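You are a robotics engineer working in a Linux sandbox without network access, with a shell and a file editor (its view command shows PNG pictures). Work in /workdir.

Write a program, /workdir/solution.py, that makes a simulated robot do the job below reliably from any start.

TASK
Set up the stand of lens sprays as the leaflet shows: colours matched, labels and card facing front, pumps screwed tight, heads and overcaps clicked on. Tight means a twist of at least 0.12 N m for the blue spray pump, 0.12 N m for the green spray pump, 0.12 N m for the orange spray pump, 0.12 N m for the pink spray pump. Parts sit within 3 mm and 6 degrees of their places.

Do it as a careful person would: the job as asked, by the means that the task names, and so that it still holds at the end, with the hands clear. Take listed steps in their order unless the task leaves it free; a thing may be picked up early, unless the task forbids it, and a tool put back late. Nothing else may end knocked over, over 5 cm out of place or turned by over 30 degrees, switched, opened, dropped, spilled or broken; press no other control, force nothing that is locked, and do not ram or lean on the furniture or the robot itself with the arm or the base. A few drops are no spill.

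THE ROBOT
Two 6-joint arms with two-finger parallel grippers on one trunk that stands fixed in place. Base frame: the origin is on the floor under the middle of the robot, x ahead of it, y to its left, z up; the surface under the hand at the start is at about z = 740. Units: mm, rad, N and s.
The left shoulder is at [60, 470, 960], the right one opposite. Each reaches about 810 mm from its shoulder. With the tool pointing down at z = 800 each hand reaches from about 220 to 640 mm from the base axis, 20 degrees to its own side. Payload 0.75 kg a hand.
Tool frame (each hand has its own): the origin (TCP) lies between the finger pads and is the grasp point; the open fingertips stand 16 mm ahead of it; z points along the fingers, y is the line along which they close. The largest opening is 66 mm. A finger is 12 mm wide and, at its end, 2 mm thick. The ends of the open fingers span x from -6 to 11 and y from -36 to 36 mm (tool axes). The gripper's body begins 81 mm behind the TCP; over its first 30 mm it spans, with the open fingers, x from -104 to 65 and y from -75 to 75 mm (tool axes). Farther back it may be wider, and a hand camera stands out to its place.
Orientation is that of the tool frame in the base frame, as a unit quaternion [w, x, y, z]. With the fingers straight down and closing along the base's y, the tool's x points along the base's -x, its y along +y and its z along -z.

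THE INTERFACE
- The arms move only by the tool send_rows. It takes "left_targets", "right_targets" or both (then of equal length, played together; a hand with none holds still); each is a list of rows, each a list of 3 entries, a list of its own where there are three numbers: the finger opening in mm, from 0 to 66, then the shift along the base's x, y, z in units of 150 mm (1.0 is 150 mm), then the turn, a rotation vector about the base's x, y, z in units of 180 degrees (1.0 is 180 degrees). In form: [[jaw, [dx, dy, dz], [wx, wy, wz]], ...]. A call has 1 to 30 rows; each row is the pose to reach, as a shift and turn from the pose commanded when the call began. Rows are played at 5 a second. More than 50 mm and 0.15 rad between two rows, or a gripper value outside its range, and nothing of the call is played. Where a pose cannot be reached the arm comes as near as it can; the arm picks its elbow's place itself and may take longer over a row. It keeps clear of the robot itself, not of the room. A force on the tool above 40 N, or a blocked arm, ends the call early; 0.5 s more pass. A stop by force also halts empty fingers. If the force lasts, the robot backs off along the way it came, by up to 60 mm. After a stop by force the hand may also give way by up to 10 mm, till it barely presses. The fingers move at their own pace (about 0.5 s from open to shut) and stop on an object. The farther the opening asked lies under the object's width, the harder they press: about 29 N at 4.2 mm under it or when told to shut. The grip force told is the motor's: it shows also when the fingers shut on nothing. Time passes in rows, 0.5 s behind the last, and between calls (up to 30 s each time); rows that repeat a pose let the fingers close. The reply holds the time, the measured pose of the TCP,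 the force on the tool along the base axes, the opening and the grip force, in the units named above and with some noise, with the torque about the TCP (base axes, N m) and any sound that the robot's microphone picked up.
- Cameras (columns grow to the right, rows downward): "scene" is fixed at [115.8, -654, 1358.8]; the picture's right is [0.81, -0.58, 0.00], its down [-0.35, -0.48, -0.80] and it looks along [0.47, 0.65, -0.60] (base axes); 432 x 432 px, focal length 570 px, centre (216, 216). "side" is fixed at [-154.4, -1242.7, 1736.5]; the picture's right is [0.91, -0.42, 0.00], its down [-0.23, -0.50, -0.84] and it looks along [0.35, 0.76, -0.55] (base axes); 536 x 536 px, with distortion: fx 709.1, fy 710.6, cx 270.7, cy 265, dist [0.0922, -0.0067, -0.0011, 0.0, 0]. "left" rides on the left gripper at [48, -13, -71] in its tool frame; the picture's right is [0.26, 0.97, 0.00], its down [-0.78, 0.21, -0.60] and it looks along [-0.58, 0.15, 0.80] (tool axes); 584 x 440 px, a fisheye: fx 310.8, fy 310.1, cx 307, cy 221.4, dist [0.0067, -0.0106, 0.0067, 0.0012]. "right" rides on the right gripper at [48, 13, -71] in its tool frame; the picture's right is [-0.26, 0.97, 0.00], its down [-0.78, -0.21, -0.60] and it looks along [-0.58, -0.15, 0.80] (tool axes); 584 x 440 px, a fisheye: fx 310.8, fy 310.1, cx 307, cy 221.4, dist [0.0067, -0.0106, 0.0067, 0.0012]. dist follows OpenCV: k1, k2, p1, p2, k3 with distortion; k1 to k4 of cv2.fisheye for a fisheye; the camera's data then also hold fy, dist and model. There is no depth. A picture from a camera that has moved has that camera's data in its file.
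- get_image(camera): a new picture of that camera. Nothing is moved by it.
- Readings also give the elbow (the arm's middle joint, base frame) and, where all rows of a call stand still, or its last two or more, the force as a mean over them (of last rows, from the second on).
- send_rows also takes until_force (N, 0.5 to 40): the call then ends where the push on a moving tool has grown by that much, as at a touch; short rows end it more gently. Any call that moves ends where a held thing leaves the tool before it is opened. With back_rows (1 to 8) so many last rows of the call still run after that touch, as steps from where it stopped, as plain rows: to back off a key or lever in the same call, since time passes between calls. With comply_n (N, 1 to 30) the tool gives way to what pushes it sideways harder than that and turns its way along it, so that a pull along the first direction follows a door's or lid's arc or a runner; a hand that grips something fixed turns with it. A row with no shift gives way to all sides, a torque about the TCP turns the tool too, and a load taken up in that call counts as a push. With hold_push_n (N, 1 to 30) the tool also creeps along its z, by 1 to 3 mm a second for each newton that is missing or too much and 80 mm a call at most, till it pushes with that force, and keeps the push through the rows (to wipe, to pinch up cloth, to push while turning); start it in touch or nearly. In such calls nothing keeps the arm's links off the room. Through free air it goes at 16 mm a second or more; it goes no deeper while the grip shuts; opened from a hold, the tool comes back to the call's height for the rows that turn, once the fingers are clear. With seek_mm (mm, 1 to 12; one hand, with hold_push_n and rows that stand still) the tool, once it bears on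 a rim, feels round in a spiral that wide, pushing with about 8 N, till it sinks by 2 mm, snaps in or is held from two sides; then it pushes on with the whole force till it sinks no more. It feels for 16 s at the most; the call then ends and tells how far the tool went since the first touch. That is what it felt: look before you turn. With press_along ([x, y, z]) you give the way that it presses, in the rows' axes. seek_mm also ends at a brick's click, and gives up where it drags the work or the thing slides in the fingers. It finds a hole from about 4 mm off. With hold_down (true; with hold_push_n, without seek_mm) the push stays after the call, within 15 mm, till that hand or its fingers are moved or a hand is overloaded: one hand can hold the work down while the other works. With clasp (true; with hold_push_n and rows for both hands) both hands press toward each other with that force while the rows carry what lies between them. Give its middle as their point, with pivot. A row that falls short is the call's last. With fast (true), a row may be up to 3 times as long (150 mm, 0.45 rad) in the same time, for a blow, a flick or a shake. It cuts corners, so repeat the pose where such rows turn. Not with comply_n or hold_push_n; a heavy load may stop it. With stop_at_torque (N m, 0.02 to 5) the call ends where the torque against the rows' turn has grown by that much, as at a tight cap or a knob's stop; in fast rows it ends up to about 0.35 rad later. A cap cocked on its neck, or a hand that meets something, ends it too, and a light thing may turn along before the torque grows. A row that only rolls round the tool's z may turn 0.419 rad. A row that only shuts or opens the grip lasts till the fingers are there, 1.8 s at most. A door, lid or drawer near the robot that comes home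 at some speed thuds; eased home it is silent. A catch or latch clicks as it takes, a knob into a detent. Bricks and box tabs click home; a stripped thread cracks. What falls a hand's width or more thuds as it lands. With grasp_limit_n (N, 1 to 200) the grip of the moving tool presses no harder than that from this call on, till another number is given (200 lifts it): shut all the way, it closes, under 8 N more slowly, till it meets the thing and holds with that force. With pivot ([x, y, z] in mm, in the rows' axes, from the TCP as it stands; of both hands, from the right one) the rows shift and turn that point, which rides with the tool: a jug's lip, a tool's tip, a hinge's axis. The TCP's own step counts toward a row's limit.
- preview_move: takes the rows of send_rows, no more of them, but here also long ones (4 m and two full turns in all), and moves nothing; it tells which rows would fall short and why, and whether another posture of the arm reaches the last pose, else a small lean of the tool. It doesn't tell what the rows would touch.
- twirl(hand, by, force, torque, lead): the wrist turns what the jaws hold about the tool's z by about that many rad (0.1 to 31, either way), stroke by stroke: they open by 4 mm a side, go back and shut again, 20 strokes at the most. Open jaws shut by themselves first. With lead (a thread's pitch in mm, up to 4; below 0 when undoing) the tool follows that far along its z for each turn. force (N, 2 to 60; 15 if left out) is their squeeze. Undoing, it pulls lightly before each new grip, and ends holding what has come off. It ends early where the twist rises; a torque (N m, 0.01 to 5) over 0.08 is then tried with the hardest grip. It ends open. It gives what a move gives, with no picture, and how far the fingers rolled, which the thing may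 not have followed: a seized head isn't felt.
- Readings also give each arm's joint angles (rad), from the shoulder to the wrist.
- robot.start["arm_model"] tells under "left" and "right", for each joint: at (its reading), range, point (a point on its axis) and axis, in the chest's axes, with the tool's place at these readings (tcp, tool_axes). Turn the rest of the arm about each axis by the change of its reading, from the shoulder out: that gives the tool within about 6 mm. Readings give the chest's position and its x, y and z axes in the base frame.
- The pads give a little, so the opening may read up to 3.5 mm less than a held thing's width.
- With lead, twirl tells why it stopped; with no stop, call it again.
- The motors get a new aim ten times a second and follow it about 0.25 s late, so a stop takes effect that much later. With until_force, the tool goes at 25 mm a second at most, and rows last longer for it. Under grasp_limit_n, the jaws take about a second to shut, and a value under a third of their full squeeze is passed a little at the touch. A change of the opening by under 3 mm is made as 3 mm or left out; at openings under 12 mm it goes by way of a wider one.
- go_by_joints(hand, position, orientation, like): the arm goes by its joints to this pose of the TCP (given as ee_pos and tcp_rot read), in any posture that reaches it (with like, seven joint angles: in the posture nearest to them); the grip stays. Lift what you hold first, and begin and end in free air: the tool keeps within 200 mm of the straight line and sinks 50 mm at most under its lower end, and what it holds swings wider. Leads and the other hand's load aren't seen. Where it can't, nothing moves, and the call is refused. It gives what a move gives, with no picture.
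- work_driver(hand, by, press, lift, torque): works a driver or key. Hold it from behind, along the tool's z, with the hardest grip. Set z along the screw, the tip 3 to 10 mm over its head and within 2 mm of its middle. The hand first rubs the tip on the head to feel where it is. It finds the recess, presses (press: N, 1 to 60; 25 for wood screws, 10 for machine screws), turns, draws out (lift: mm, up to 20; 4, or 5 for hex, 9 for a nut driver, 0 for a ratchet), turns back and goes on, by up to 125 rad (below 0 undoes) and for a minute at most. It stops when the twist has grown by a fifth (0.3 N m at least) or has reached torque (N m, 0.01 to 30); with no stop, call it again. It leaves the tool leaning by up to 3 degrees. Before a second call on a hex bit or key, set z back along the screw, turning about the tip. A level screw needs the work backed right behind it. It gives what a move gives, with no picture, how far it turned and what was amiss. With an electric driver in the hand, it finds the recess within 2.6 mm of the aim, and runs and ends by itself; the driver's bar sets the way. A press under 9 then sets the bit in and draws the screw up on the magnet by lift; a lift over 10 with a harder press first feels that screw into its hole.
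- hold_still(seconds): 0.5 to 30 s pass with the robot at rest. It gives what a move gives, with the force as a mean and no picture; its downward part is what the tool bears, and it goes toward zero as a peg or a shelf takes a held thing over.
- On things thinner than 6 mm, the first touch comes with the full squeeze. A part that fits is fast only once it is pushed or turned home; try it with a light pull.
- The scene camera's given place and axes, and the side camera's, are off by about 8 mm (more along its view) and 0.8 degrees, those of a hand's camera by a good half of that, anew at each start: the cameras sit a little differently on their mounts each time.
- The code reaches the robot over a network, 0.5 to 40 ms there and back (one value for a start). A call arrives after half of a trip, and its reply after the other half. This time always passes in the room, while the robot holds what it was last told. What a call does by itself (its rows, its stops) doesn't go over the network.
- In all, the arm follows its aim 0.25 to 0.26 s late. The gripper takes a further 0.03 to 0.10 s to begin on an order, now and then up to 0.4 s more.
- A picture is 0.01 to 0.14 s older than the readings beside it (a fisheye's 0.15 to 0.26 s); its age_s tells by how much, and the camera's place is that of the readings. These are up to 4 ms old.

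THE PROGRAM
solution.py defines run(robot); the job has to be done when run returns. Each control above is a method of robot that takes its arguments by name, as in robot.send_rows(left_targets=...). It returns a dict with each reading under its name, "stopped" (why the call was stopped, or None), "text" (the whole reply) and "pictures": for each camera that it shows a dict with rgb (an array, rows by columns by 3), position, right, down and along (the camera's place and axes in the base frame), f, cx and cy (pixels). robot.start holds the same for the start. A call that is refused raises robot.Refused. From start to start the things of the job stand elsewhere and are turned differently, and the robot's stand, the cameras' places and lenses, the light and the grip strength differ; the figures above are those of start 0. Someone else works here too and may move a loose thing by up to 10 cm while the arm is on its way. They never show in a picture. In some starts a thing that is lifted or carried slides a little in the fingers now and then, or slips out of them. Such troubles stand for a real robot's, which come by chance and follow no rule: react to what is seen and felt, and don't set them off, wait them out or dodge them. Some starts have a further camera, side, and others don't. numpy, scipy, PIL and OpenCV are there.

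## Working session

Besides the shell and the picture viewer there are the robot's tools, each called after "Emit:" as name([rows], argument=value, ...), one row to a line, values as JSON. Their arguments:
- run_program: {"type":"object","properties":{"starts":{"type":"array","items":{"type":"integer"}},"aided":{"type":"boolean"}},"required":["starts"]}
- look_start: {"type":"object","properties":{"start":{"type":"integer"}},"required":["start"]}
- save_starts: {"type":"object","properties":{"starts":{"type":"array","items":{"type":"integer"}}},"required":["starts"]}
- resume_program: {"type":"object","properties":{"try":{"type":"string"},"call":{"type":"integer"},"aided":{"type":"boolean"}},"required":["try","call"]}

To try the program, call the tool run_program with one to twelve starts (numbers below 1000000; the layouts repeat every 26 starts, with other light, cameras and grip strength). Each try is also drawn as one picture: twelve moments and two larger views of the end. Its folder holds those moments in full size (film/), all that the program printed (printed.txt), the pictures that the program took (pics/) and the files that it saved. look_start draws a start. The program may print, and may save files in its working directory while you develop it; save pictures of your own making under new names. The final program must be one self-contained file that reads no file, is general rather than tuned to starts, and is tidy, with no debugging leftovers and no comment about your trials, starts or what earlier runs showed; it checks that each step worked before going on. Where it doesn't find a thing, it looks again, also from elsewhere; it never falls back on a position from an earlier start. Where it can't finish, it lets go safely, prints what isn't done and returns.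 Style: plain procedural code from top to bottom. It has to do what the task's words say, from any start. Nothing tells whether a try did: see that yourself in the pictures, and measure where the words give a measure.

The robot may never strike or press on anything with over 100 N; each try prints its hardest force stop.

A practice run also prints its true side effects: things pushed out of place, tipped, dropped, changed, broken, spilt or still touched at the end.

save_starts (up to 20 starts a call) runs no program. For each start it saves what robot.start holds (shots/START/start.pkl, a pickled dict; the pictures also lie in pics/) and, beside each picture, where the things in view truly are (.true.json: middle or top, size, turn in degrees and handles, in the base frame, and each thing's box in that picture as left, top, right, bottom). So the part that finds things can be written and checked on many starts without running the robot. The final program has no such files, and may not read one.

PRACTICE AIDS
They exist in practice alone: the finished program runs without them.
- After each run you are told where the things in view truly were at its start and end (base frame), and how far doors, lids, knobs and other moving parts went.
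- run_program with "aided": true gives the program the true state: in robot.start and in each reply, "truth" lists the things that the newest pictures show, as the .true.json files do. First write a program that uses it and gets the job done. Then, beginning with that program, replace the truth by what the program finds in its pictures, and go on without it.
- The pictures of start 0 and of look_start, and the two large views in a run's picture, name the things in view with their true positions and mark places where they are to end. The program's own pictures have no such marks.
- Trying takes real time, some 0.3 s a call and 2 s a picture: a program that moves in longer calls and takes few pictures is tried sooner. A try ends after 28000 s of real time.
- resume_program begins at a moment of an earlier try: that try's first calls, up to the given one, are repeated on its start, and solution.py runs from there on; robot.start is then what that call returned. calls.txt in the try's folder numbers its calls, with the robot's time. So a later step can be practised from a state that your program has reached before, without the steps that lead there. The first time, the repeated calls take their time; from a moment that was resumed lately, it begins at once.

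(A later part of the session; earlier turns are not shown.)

```bash
cd /workdir && cat src/h_find.py
```

```text
# ---------------------------------------------------------------- finding things
# Colour votes from all pictures give likely places; there each way of resting is tried against
# the colours and then the edges. Label, nozzle and opening tell which way round a thing is.

MAT_TOP = 749.0
SEEN = {"bottle": 0.18, "pump": 0.18, "head": 0.27, "cap": 0.28}
# tilts in which a thing may rest, each with the number of headings that differ
RESTS = {"bottle": [(0, 6), (90, 24), (68, 24), (112, 24)], "pump": [(0, 1), (90, 24), (126, 24)],
         "head": [(0, 1), (90, 12)], "cap": [(0, 1), (90, 12)]}
SURVEY = [(300, 330, 950, 0, 100, 0), (420, 340, 940, -35, 80, 25), (490, 210, 970, -35, 55, -25),
          (470, 60, 960, -15, 60, 35), (400, -30, 960, -45, 70, 0), (370, 30, 930, -30, 95, -25),
          (290, 130, 1010, 5, 75, 20), (270, 0, 930, -15, 105, 40), (400, 170, 930, -5, 85, -50),
          (330, 230, 910, -30, 60, 0), (430, 270, 1010, 0, 95, 0)]


def lattice(*axes):
    return np.stack(np.meshgrid(*axes, indexing="ij"), -1).reshape(-1, len(axes)).astype(float)


def ring(radius, count=12):
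    return radius * turn(2, np.arange(count) * 2 * np.pi / count)[:, :, 0]


# points on a mark, points beside it, the way it faces, and the least contrast of a white mark (below 0: of a dark hollow)
LABEL = (lattice([-16.7], [-9, -3, 3, 9], [27, 33, 49, 56]), lattice([-16.7], [-9, 0, 9], [14, 19]), FRONT, 0.36)
NOZZLE = (lattice([-6.8], [-0.8, 0, 0.8], [8.7, 9.5, 10.3]),
          np.array([(-5.4, -3.9, 9), (-6.4, 4, 9), (-5.4, -3.9, 7), (-6.4, 4, 7), (-6.6, 0, 4.5)]), FRONT, 0.2)
SOCKET = (ring(1.1), ring(4.3), -UP, -0.3)
MOUTH = (np.vstack([ring(3.3), ring(6), ring(8.3)]), ring(10.5), -UP, -0.3)
MARKS = {"bottle": [LABEL], "pump": [], "head": [SOCKET, NOZZLE], "cap": [MOUTH]}


def name_of(thing):
    return " ".join(filter(None, (thing["colour"], thing["kind"])))


def middle_of(thing):
    return apply(place_of(thing), SHAPES[thing["kind"]][0]["middle"])


def has_heading(thing):
    return thing["kind"] not in ("pump", "cap") or abs(place_of(thing)[2, 2]) < 0.9


def survey():
    """Takes pictures from many postures and calibrates arms and cameras with them."""
    views = []
    for hand in HANDS:
        park(OTHER[hand])
        side, own = -SIDE[hand], []
        for x, y, z, heading, pitch, roll in SURVEY:
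            travel(hand, pose((x, side * y - 30 * (side < 0), z), aimed(side * heading * DEG, pitch * DEG, side * roll * DEG)))
            own.append(look(hand))
        find_mount(hand, own)
        views += own
    for view in views:
        place_view(view, STATE["offset"][view["hand"]], STATE["mount"][view["hand"]])
    calibrate(views)
    return views


def on_furniture(points):
    """The places on table, mat, stand or rack that lie under points."""
    floor = np.full(len(points), -np.inf)
    for kind in FIXED:
        frame = STATE["things"][kind, None]["pose"]
        for part in SHAPES[kind]:
            local = apply(inverse(frame), points) * (1, 1, 0) + part["middle"] * UP
            inside = (local @ part["planes"][:, :3].T + part["planes"][:, 3]).max(1) < 0
            floor[inside] = np.maximum(floor[inside], frame[2, 3] + part["corners"][:, 2].max())
    return np.c_[points[:, :2], floor]


def painted(view, points, paint):
    pixels = project(view, points)
    return likeness(sample(view["rgb"], pixels), paint) * in_picture(view, pixels)


def votes(views, points, paint):
    """The share of the pictures with a clear sight of each point that show a paint there."""
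    shown = np.array([in_picture(view, project(view, points)) & in_sight(view, points, paint=paint) for view in views])
    return (shown * [painted(view, points, paint) for view in views]).sum(0) / (shown.sum(0) + 0.15 * len(views) ** 0.7)


def best_views(thing, views, count=7):
    """The nearest pictures that show most of a thing."""
    points, merits = outer_points(thing), []
    for view in views:
        own = apply(place_of(thing, view), points)
        share = (in_picture(view, project(view, own), 4) & in_sight(view, own, [thing])).mean()
        merits.append(share ** 2 / norm(own.mean(0) - view["eye"][:3, 3]) * (share > 0.3))
    return [views[k] for k in np.argsort(merits)[::-1][:count] if merits[k] > 0]


def colour_match(thing, views, frames=None):
    """For poses of a thing: the share of it that shows in its colour, and that of its surroundings."""
    parts = [part for part in SHAPES[thing["kind"]] if part["paint"] == "own"]
    points = np.vstack([part["corners"][::5] for part in parts])
    middle, half = (points.min(0) + points.max(0)) / 2, np.ptp(points, axis=0) / 2
    shells = [middle + (points - middle) * (1 + grow / half) for grow in (-1.8, 3.5)]
    sums = np.zeros((2, 1 if frames is None else len(frames), 2))
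    for view in views:
        own = place_of(thing, view)[None] if frames is None else frames
        for total, shell in zip(sums, shells):
            world = apply(own, shell).reshape(-1, 3)
            shown = in_picture(view, project(view, world))
            if len(own) == 1:
                shown &= in_sight(view, world, [thing], paint=thing["colour"])
            total += np.stack([painted(view, world, thing["colour"]) * shown, shown], 1).reshape(len(own), -1, 2).sum(1)
    return sums[..., 0] / (sums[..., 1] + 0.15 * len(points))


def mark_shown(thing, mark, views, frame):
    """How strongly the pictures speak for (above 0) or against a thing's mark being where a pose has it."""
    total, (on, beside, facing, least) = 0.0, mark
    for view in views:
        world, sight = apply(frame, np.vstack([on, beside])), view["eye"][:3, 3] - apply(frame, on.mean(0))
        weight = np.clip(unit(sight) @ frame[:3, :3] @ facing - 0.15, 0, 0.45) * min(700 / norm(sight), 4)
        if weight and in_picture(view, project(view, world)).all() and in_sight(view, world, [thing]).all():
            rgb = sample(view["rgb"], project(view, world)) + 12.0
            inner, outer = np.split(np.log(rgb.min(1)) if least > 0 else -np.log(rgb.max(1)), [len(on)])
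            contrast = (inner.mean() if least > 0 else np.percentile(inner, 80)) - np.median(outer)
            total += weight * np.clip((contrast - abs(least)) / 0.22, -1, 1.5)
    return total


def orient(thing, views):
    """Turns a thing the way round that its marks show; returns the way to look from if that is in doubt."""
    middle = SHAPES[thing["kind"]][0]["middle"]
    for mark in MARKS[thing["kind"]]:
        if mark is NOZZLE and not is_upright(thing):
            break
        rots = turn(0, np.array([0, np.pi])) if mark[3] < 0 else turn(2, np.arange(0, 360, 90 if mark is LABEL else 10) * DEG)
        frames = thing["pose"] @ pose(middle - rots @ middle, rots)
        shown = np.array([mark_shown(thing, mark, views, frame) for frame in frames])
        facings, best = frames[:, :3, :3] @ mark[2], shown.argmax()
        rivals = np.where(facings @ facings[best] < 0.6, shown, -np.inf)
        thing["pose"] = frames[best]
        STATE["dbg"] = (shown[best], rivals.max())
        if shown[best] - rivals.max() < 1 or shown[best] < (0.5 if mark is NOZZLE else -0.5):
            unsure = (shown > shown[best] - 1) & (facings[:, 2] > -0.5)
            return facings[np.argmax(np.where(unsure, -np.abs(shown) - 0.2 * facings[:, 0], -np.inf))]
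    return None


def resting_turns(kind, raised, handled):
    """The ways in which a thing may stand or lie; one that was handled may have fallen and lean."""
    yaws = turn(2, np.arange(0, 360, 15) * DEG)
    ways = RESTS[kind][:1] if kind == "pump" and raised else RESTS[kind][int(kind == "pump"):None if handled else 2]
    return np.vstack([yaws[:count] @ turn(1, -tilt * DEG) for tilt, count in ways])


def likely_spots(kind, colour, views, height):
    """The middles of the patches on the furniture over which most pictures show a colour at a height."""
    grid = lattice(np.arange(-225, 285, 3.5), np.arange(-330, 325, 3.5), [0])
    behind_leaflet = (grid[:, 0] > 200) & (grid[:, 1] < 65)
    grid = on_furniture(apply(the("mat")["pose"], grid[~behind_leaflet]))
    grid = grid[grid[:, 2] < MAT_TOP + (40 if kind == "bottle" else 70)]
    grid = grid[np.argsort(-sum(painted(view, grid + height * UP, colour) for view in views))[:2500]]
    score, spots = votes(views, grid + height * UP, colour), []
    while len(spots) < 15 and score.max() > 0.35:
        peak = grid[score.argmax()]
        near = (norm(grid - peak) < 45) & (score > 0.6 * score.max()) & (grid[:, 2] == peak[2])
        blob = connected_components(norm(grid[near, None] - grid[near]) < 6)[1]
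        spots.append(grid[near][blob == blob[score[near].argmax()]].mean(0))
        score[norm(grid - peak) < 22] = 0
    return spots


def likely_poses(kind, colour, views, handled):
    """For each way of resting, the poses that match the colours best, with the pictures that show them."""
    tried = [[], [], [], []]
    for spot in likely_spots(kind, colour, views, 17 if handled and kind == "bottle" else 5):
        raised = spot[2] > MAT_TOP + 40
        frames = np.array([pose(spot, rot) if kind == "pump" and raised else resting(kind, spot, rot)
                           for rot in resting_turns(kind, raised, handled)])
        thing = {"kind": kind, "colour": colour, "pose": frames[0]}
        seen = best_views(thing, views, 5)
        shifts = lattice([-2, -1, 0, 1, 2], [-2, -1, 0, 1, 2], [0]) * (5 if kind == "bottle" else 2.5)
        trials = moved(frames[:, None], shifts).reshape(-1, 4, 4)
        inner, outer = colour_match(thing, seen, trials)
        merit = (inner - 0.6 * outer) * (0.8 if raised != (kind == "pump") else 1)
        if kind == "pump" and not raised and seen:
            tube = apply(trials, lattice([0], [0], np.arange(-45, -4, 5))).reshape(-1, 3)
            merit += 0.6 * inner * np.mean([painted(view, tube, "white") for view in seen], 0).reshape(len(trials), -1).mean(1)
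        ways = np.digitize(trials[:, 0 if kind == "head" else 2, 2], (-0.6, 0.6) if kind == "head" else (-0.2, 0.2))
        for way, poses in enumerate(tried):
            own = np.where(np.where(trials[:, 2, 2] > 0.9, 3, ways) == way, merit, -1)
            poses += [(own.max(), trials[own.argmax()], seen)] * int(own.max() > 0.2)
    return [trial[1:] for poses in tried for trial in sorted(poses, key=lambda trial: -trial[0])[:3]]


def judge(thing, views, leaning, doubt):
    """Fits a loose thing to pictures; returns its merit, whether that is enough, and its pose."""
    lying = not is_upright(thing)
    yaw = 0.5 if lying and thing["kind"] == "head" else 0.2 * has_heading(thing)
    edges = fit(thing, views, [4, 4, 4, 0.15, 0.15, yaw] if leaning else [4, 4, 1.5, 0, 0, yaw]) - doubt * lying - 0.1 * leaning
    inner, outer = colour_match(thing, views)[:, 0]
    STATE["dbg"] = sorted(STATE["dbg"] + [np.array([edges + inner - 0.6 * outer, edges, inner, outer])], key=lambda f: -f[0])[:2]
    return edges + inner - 0.6 * outer, edges > 0.2 and inner > 0.55 and edges + inner > 0.9, thing["pose"]


def find(sought, views):
    """Looks for a loose thing in pictures; tells whether it is found. Pumps and heads mostly stand."""
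    kind, colour, handled, found = sought["kind"], sought["colour"], "home" in sought, []
    doubt = {"pump": 0.06 if handled else 0.12, "head": 0.12 if handled else 0.3}.get(kind, 0)
    known = STATE["things"].pop((kind, colour), None) and handled and not sought.get("base")
    STATE["dbg"] = []
    starts = [(sought["pose"], best_views(sought, views, 5))] if known else []
    for frame, seen in starts + likely_poses(kind, colour, views, handled) if views else ():
        thing = {"kind": kind, "colour": colour, "pose": frame}
        found.append(judge(thing, seen, False, doubt))
        if handled and kind == "bottle" and not is_upright(thing):
            for leaning in (False, True, True):
                thing["pose"] = thing["pose"] @ pose(2 * SHAPES[kind][0]["middle"], turn(0, np.pi))
                found.append(judge(thing, seen, leaning, doubt))
    _, good, frame = max(found, key=lambda trial: trial[0], default=(0, False, None))
    if good:
        STATE["things"][kind, colour] = sought
        sought.update(pose=frame, hand=None, base=None)
    return good


def view_of(points, things=(), earlier=(), toward=None, away=150):
    """A list of one picture of points by the free hand that is better placed for it, or of none."""
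    views = []
    for hand in sorted(HANDS, key=lambda hand: norm(shoulder(hand) - points[0])):
        if not views and not load_of(hand):
            make_room(hand)
            views = watch(hand, points, things, earlier, toward, away)
    return views


def search(thing, views):
    """Looks over ever more of the table, outward from where a thing was thought to be, till it is found."""
    spots = on_furniture(apply(the("mat")["pose"], lattice(np.arange(-200, 270, 30), np.arange(-300, 301, 30), [0])))
    spots = spots[spots[:, 2] < MAT_TOP + 70] + 10 * UP
    spots = spots[gaps(spots, 0) > 0]
    spots = spots[np.argsort(norm(spots - middle_of(thing)))]
    for _ in range(25):
        for view in views:
            spots = spots[~(in_picture(view, project(view, spots), 20) & in_sight(view, spots) & (norm(spots - view["eye"][:3, 3]) < 400))]
        if not len(spots):
            break
        new, spots = view_of(spots[:1], toward=UP, away=250), spots[1:]
        views += new
        if new and find(thing, views):
            return
    raise Failed(f"the {name_of(thing)} is not found")


def is_still_there(thing):
    """Looks at a thing's place from up to three sides."""
    views, spray = [], [part for part in STATE["things"].values() if part["colour"] == thing["colour"]]
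    for _ in range(3):
        views += view_of(middle_of(thing)[None], spray, views, away=180)
        if fit_resting(thing, views[-1:], 3, 3) > SEEN[thing["kind"]] + 0.03:
            return True
    return False


def fit_card(card, views, frames):
    """Measures where the card stands, starting from each of some poses."""
    trials = []
    for frame in frames:
        for search in (([2, 2, 2, 0.02, 0.03, 0.005], 5), ([3, 6, 6, 0.05, 0.06, 0.005], 20)):
            card["pose"] = frame
            trials.append((fit(card, views, *search) * (0.9 if trials else 1), card["pose"]))
    quality, card["pose"] = max(trials, key=lambda trial: trial[0])
    note("card fit", np.array([trial[0] for trial in trials]))
    return quality


def find_card(card):
    """Looks for the card in the holder and in the stand, first where it was nearer."""
    frames = [the("holder")["pose"] @ pose(GROOVE), the("stand")["pose"] @ pose(SLOT)]
    for frame in sorted(frames, key=lambda frame: norm((frame - card["pose"])[:3, 3])):
        before, views = card["pose"], []
        for side in (-0.6, 0.6):
            views += view_of(apply(frame, [110 * UP, 160 * UP]), [card], views, (-1, side, 0.7), 270)
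        if fit_card(card, views, [frame, moved(frame, 9 * UP)]) > 0.25:
            return
        card["pose"] = before
    raise Failed("the card is not found")


def inspect(thing):
    """Makes sure by fresh pictures where a thing is and which way round."""
    thing["sure"] = bool(thing.get("base")) and is_still_there(thing)
    if thing["sure"]:
        STATE["things"][thing["kind"], thing["colour"]] = thing
        return
    views, toward = [], None
    for _ in range(5):
        views += view_of(middle_of(thing)[None], [thing], views, toward, 150 if views else 220)
        if not find(thing, views):
            search(thing, views)
        toward, asked = orient(thing, views), toward
        note("inspect", name_of(thing), middle_of(thing), thing["pose"][:3, 0], thing["pose"][2, 2], toward, STATE["dbg"])
        thing["sure"] = toward is None
        if (thing["sure"] or (asked is not None and toward @ asked > 0.9)) and len(best_views(thing, views)) > 1:
            break
    fit_resting(thing, best_views(thing, views), 2)


def find_stand(stand, views):
    """Looks for the dark block that is the stand; tells whether it is found."""
    STATE["things"].pop(("stand", None), None)
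    xs, ys = np.arange(330, 740, 5), np.arange(-330, 330, 5)
    dark = votes(views, lattice(xs, ys, [MAT_TOP + 30]), "dark").reshape(len(xs), len(ys)).astype(np.float32)
    STATE["things"]["stand", None], before, trials = stand, stand["pose"], []
    for yaw in np.arange(-45, 46, 3) * DEG:
        local = np.abs(lattice(np.arange(-160, 161, 5), np.arange(-170, 171, 5), [0]) @ turn(2, yaw))[:, :2] - (45, 135)
        inside, around = local.max(1) < 0, np.abs(local.max(1) - 18) < 12
        match = cv2.filter2D(dark, -1, (inside / inside.sum() - around / around.sum()).reshape(65, -1))
        i, j = np.unravel_index(match.argmax(), match.shape)
        trials.append((match.max(), xs[i], ys[j], yaw))
    match, x, y, yaw = max(trials)
    put(stand, pose((x, y, before[2, 3]), turn(2, yaw)))
    if match > 0.25 and fit(stand, best_views(stand, views, 10), [6, 6, 2, 0, 0, 0.04], 12) > 0.15:
        return True
    put(stand, before)
    return False


def check_stand():
    """Looks whether the stand is where it was, and finds it anew if not."""
    stand, views = the("stand"), []
    for side in (0, -1, 1):
        views += view_of(middle_of(stand)[None] + 20 * UP, [stand] + riders(stand), toward=(-0.5, 0.7 * side, 1), away=270)
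        if not views or fit_resting(stand, views, 4, 2) > 0.25:
            return
    find_stand(stand, views)


def find_kit(views):
    """Finds the stand, and with it the mat and the fixtures; then the card in its holder."""
    stand = {"kind": "stand", "colour": None, "pose": pose(MAT_TOP * UP)}
    if not find_stand(stand, views):
        raise Failed("the stand is not found")
    STATE["things"].update({(kind, None): dict(stand, kind=kind) for kind in FIXED})
    card = {"kind": "card", "colour": None, "pose": stand["pose"] @ pose(GROOVE)}
    card["sure"] = fit(card, best_views(card, views, 8), [4, 4, 2, 0, 0.05, 0.02]) > 0.2
    STATE["things"]["card", None] = card


def find_all(views):
    """Finds the kit and its parts; a part that is not found is first sought where its kind is kept."""
    find_kit(views)
    kept = {"bottle": GROOVE + (70, 0, 0), "pump": (115, -165, 56), "cap": (-110, -220, 0), "head": (0, -220, 0)}
    parts = {(kind, colour): {"kind": kind, "colour": colour, "pose": the("mat")["pose"] @ pose(place), "sure": False}
             for kind, place in kept.items() for colour in COLOURS}
    for thing in [thing for thing in parts.values() if find(thing, views)]:
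        seen = best_views(thing, views)
        thing["sure"] = orient(thing, views) is None and len(seen) > 2
        fit(thing, seen, [2, 2, 1.5, 0, 0, 0.1 * has_heading(thing)], 4)
    for key, thing in parts.items():
        if key not in STATE["things"]:
            attempt(inspect, thing, 1)
    return parts
```

```bash
cd /workdir && head -3 runs/033_start185/calls.txt | cut -c1-300; grep -n -i -E "click|snap|thud|sound|stopped" runs/033_start185/calls.txt | cut -c1-220 | head -40; cat dev/tp.py; ls runs/033_start185 runs/033_start185/pics | head -20
```

```text
1 0.8 s go_by_joints
2 1.5 s go_by_joints
3 3.9 s send_rows
# tidy-run pictures: python3 dev/tp.py RUN from to [crop]
import sys,glob,cv2,numpy as np,os
run=sys.argv[1]; a,b=int(sys.argv[2]),int(sys.argv[3])
calls=[int(l.split()[0]) for l in open(f'/workdir/runs/{run}/calls.txt') if 'get_image' in l]
pics=sorted([f for f in glob.glob(f'/workdir/runs/{run}/pics/*.png') if not os.path.basename(f).startswith('000_')],key=lambda f:int(os.path.basename(f).split('_')[0]))
print(len(calls),len(pics))
ims=[]
sc=float(sys.argv[4]) if len(sys.argv)>4 else .7
for c,f in zip(calls,pics):
    if a<=c<=b:
        im=cv2.imread(f)[::-1,::-1]
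        if len(sys.argv)>5:
            x0,y0,x1,y1=map(int,sys.argv[5].split(',')); im=im[y0:y1,x0:x1]
        im=cv2.resize(im,None,fx=sc,fy=sc,interpolation=cv2.INTER_AREA if sc<1 else cv2.INTER_CUBIC).copy()
        cv2.putText(im,f'{c} '+os.path.basename(f)[:-4],(3,14),0,.5,(0,255,255)); ims.append(im)
cols=max(1,1300//ims[0].shape[1]); h,w=ims[0].shape[:2]
W=np.zeros((h*((len(ims)+cols-1)//cols),w*cols,3),np.uint8)
for k,i in enumerate(ims): W[h*(k//cols):h*(k//cols+1),w*(k%cols):w*(k%cols+1)]=i
cv2.imwrite('/tmp/m.png',W)
runs/033_start185:
calls.txt
film
film.png
pics
printed.txt
solution.py

runs/033_start185/pics:
000_left.json
000_left.png
000_right.json
000_right.png
000_scene.json
000_scene.png
000_side.json
000_side.png
006_left.json
006_left.png
008_left.json
```

```bash
cd /workdir && awk '$2>1850 && $2<2420 && $4!="send_rows"{printf "%s@%d:%s ", $1,$2,substr($4,1,3)}' runs/033_start185/calls.txt; ls runs/033_start185/film
```

```text
1506@1858:get 1514@1874:get 1529@1895:get 1536@1910:get 1544@1925:get 1553@1942:get 1564@1960:get 1574@1977:get 1584@1995:get 1600@2017:get 1609@2029:get 1623@2046:get 1625@2048:get 1628@2063:get 1630@2065:get 1632@2068:get 1634@2071:get 1636@2077:get 1638@2080:get 1640@2082:get 1642@2083:get 1654@2095:get 1658@2100:get 1661@2105:get 1662@2105:get 1663@2106:get 1669@2111:get 1670@2111:get 1682@2120:get 1683@2121:get 1694@2140:get 1696@2142:get 1699@2149:get 1701@2150:get 1703@2151:get 1714@2162:get 1718@2167:get 1721@2173:get 1722@2173:get 1723@2173:get 1735@2183:get 1736@2183:get 1746@2191:get 1747@2191:get 1763@2203:get 1764@2204:get 1774@2221:get 1776@2223:get 1778@2228:get 1780@2229:get 1782@2231:get 1797@2244:get 1801@2248:get 1804@2254:get 1805@2254:get 1806@2254:get 1811@2258:get 1812@2259:get 1824@2268:get 1825@2268:get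 1854@2290:get 1858@2295:get 1860@2297:get 1862@2299:get 1866@2304:get 1867@2304:get 1871@2311:get 1878@2320:get 1880@2323:get 1882@2325:get 1884@2329:get 1886@2334:get 1888@2336:get 1890@2339:get 1892@2341:get 1895@2351:get 1898@2362:get 1901@2372:get 1904@2382:get 1908@2396:get 1912@2409:get 1914@2418:get 00_0s.png
01_101s.png
02_168s.png
03_329s.png
04_628s.png
05_865s.png
06_1187s.png
07_1464s.png
08_1996s.png
09_2744s.png
10_3048s.png
11_3481s.png
```

```bash
cd /workdir && python3 dev/tp.py 033_start185 1797 1892 0.55
```

```text
556 556
```

View /tmp/m.png

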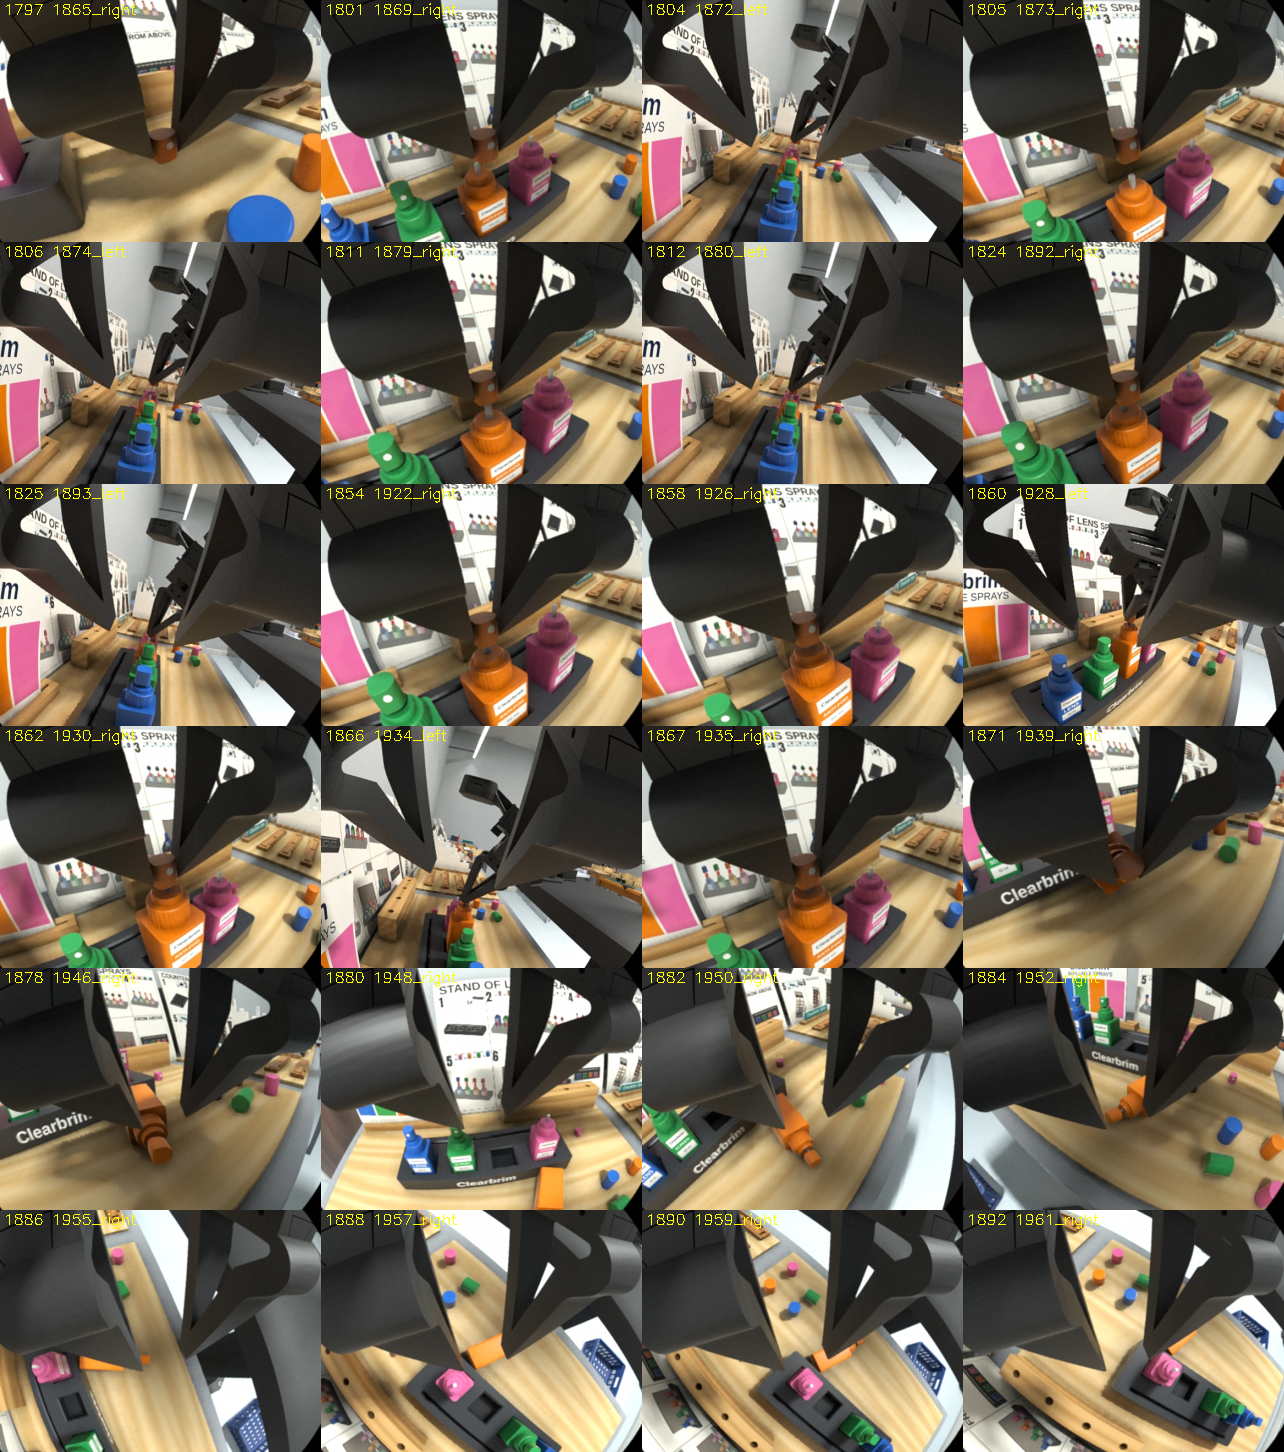

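```bash
cd /workdir && awk '$2>1750 && $2<2300 && $4!="send_rows"{printf "%s@%d:%s ", $1,$2,substr($4,1,3)}' runs/033_start194/calls.txt; echo; cat dev/hy.py; cat dev/lib.py; cat runs/033_start194/pics/006_left.json
```

```text
1307@1754:get 1322@1770:get 1339@1790:get 1341@1792:get 1343@1797:get 1345@1799:get 1347@1800:get 1356@1810:get 1360@1815:get 1363@1822:get 1364@1822:get 1365@1823:get 1372@1829:get 1373@1829:get 1379@1834:get 1380@1834:get 1391@1855:get 1393@1857:get 1395@1863:get 1397@1865:get 1399@1866:get 1416@1882:get 1420@1886:get 1423@1893:get 1424@1893:get 1425@1893:get 1437@1903:get 1438@1904:get 1454@1916:get 1455@1916:get 1465@1934:get 1467@1936:get 1469@1942:get 1471@1943:get 1473@1945:get 1485@1956:get 1489@1960:get 1492@1967:get 1493@1967:get 1494@1967:get 1503@1975:get 1504@1975:get 1516@1984:get 1517@1985:get 1528@2004:get 1530@2006:get 1532@2011:get 1534@2013:get 1536@2014:get 1550@2028:get 1553@2031:get 1556@2037:get 1557@2037:get 1558@2038:get 1569@2047:get 1570@2047:get 1583@2057:get 1584@2058:get 1592@2063:get 1593@2064:get 1595@2066:get 1599@2070:get 1606@2084:get 1608@2086:get 1610@2091:get 1612@2094:get 1615@2097:get 1618@2106:get 1620@2109:get 1622@2111:get 1624@2114:get 1626@2116:get 1629@2123:get 1631@2129:get 1633@2131:get 1635@2134:get 1637@2136:get 1641@2148:get 1645@2160:get 1648@2169:get 1650@2173:get 1652@2175:get 1654@2177:get 1656@2179:get 1658@2182:get 1661@2189:get 1663@2194:get 1665@2196:get 1668@2204:get 1671@2213:get 1673@2215:get 1676@2225:get 1678@2227:get 1680@2232:get 1682@2233:get 1684@2235:get 1686@2238:get 1688@2242:get 1690@2243:get 1694@2254:get 1698@2265:get 1701@2274:get 1704@2284:get 1706@2286:get 1708@2290:get 1710@2292:get 1712@2294:get 1714@2296:get 
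exec(open('/workdir/dev/lib.py').read())
for d in sorted(sum([glob.glob(f'/workdir/runs/{r}_*') for r in sys.argv[1:]],[])):
    run=d.split('/')[-1]; V,tr=load(run); o=[]
    for c in COLOURS:
        last=None
        for i,v in enumerate(V):
            t=v['things'].get(('head',c))
            if t and t.get('hand') and t.get('ready') and v['hand']==t['hand']: last=i
        if last is None: continue
        v=V[last]; t=v['things']['head',c]; st=v['things']['stand',None]['pose']
        est=rotvec(place_of(t,v)[:3,:3])[2]/DEG; sy=rotvec(st[:3,:3])[2]/DEG
        hd=v['hands'][t['hand']][0][:3,2]; hd=np.arctan2(hd[1],hd[0])/DEG
        def ty(i):
            for j in range(i,min(i+6,len(V))):
                for x in V[j]['truth'] or []:
                    if x['name']==c+' spray head': return x['yaw']+90
            return np.nan
        o.append('%s v%d g%4.0f e%5.1f t%5.1f f%5.1f%s'%(c[0],last,hd-est,est-sy,ty(last)-sy,ty(last+3)-sy,'*' if abs(ty(last+3)-sy)>5 else ' '))
    print(run[:3],run[9:].ljust(3),' | '.join(o))
import pickle,time,sys,glob
exec(''.join(open(f).read() for f in sorted(glob.glob('/workdir/src/[a-y]_*.py'))))
np.set_printoptions(precision=2,suppress=True,linewidth=170)
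def grid(ims,cols,out='/tmp/m.png'):
    h=max(i.shape[0] for i in ims);w=max(i.shape[1] for i in ims)
    W=np.zeros((h*((len(ims)+cols-1)//cols),w*cols,3),np.uint8)
    for k,i in enumerate(ims): W[h*(k//cols):h*(k//cols)+i.shape[0],w*(k%cols):w*(k%cols)+i.shape[1]]=i
    cv2.imwrite(out,W[...,::-1])
def crop(v,centre,half,size=300,pts=(),gamma=1.0,text=None):
    s=size/(2*half); c=np.asarray(centre,float)
    M=np.array([[-s,0,size/2+s*c[0]],[0,-s,size/2+s*c[1]]])
    im=cv2.warpAffine(v['rgb'],M,(size,size),flags=cv2.INTER_CUBIC)
    if gamma!=1: im=((im/255.)**gamma*255).astype(np.uint8)
    for P,col in pts:
        for p in np.reshape(P,(-1,2)): cv2.circle(im,tuple(np.round((M@[*p,1])*8).astype(int)),8,col,-1,shift=3)
    if text: cv2.putText(im,str(text),(2,12),0,0.45,(255,255,0))
    return im
class Lazy(dict):
    def __missing__(s,k):
        if k!='rgb': raise KeyError(k)
        s[k]=cv2.imdecode(s['jpg'],1); return s[k]
def load(run):
    V,S,truth=pickle.load(open(f'/workdir/runs/{run}/views.pkl','rb'))
    STATE.update(S); STATE['things']={}
    if V is None:
        V=sum([pickle.load(open(f,'rb')) for f in sorted(glob.glob(f'/workdir/runs/{run}/v0*.pkl'))],[])
        V=[Lazy(v) for v in V]
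        for v in V: v.pop('rgb')
    for v in V:
        if 'hands' not in v: v['hands']={v['hand']:(v['tool'],v['jaw'])}
    if run[:3]>='023':
        for v in V[:22]: place_view(v,STATE['offset'][v['hand']],STATE['mount'][v['hand']])
    return V,truth
exec(open('/workdir/dev/common.py').read())
def show(v,thing,half=None,size=300,gamma=1.0,text=None,edges=True):
    fr=place_of(thing,v); pts=[]; parts=SHAPES[thing['kind']]
    for p in parts:
        P,px,n=outline(v,thing,p,fr)
        if len(P): pts.append((px,(255,255,255)))
    allp=project(v,apply(fr,np.vstack([p['corners'] for p in parts if p['paint']])))
    c=(allp.min(0)+allp.max(0))/2
    return crop(v,c,half or np.ptp(allp,axis=0).max()*.7+4,size,pts if edges else (),gamma,text)
def plane_view(v,origin,ex,ey,half,res,step,gamma=.8):
    hx,hy=half
    U,W=np.meshgrid(np.arange(-hx,hx,res),np.arange(-hy,hy,res))
    P=origin+U[...,None]*np.asarray(ex,float)-W[...,None]*np.asarray(ey,float)
    im=cv2.remap(v['rgb'],project(v,P).astype(np.float32),None,cv2.INTER_CUBIC); im=((im/255.)**gamma*255).astype(np.uint8); o=im.copy()
    for g in np.arange(-(hx//step)*step,hx,step): x=int(round((g+hx)/res)); cv2.line(o,(x,0),(x,9999),(255,255,255) if g else (255,0,0),1)
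    for g in np.arange(-(hy//step)*step,hy,step): x=int(round((g+hy)/res)); cv2.line(o,(0,x),(9999,x),(255,255,255) if g else (255,0,0),1)
    return cv2.addWeighted(im,.65,o,.35,0)
def side_view(v,origin,half,res,step,gamma=.8):
    d=unit((origin-v['eye'][:3,3])*(1,1,0)); return plane_view(v,origin,np.cross(d,UP),UP,half,res,step,gamma)
def overlay(v,keys,scale=1.0,gamma=.8):
    STATE['things']=v['things']; im=cv2.resize(v['rgb'],None,fx=scale,fy=scale,interpolation=cv2.INTER_CUBIC if scale>1 else cv2.INTER_AREA); im=((im/255.)**gamma*255).astype(np.uint8)
    for k,t in v['things'].items():
        if k in keys or k[0] in keys:
            for p in SHAPES[t['kind']]:
                for px in outline(v,t,p,place_of(t,v))[1]: cv2.circle(im,tuple(np.round((px+.5)*scale*8-4).astype(int)),6,(255,0,0),-1,shift=3)
    return np.ascontiguousarray(im[::-1,::-1])
def at_mark(run,name):
    n,s=pickle.load(open(f'/workdir/runs/{run}/marks.pkl','rb'))[name]; STATE.update(s); return STATE['things']
def note(*a): print(*a)
def mark(*a): pass
def at_call(run,n,things):
    import ast
    T=pickle.load(open(f'/workdir/runs/{run}/texts.pkl','rb')); r={}
    for name,t in T[:n]:
        for l in t.split('\n'):
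            k,_,v=l.partition(': ')
            if k.startswith(('left_','right_')):
                try: r[k]=ast.literal_eval(v)
                except Exception: pass
    STATE['reading']=r; STATE['things']=things
{"position": [264.1, 316.8, 1030.2], "right": [-0.2479, 0.968, 0.0392], "down": [0.8658, 0.2033, 0.4573], "along": [0.4347, 0.1473, -0.8885], "f": 310.8, "cx": 307.0, "cy": 221.4, "fy": 310.1, "dist": [0.0067, -0.0106, 0.0067, 0.0012], "model": "fisheye", "age_s": 0.179}
```

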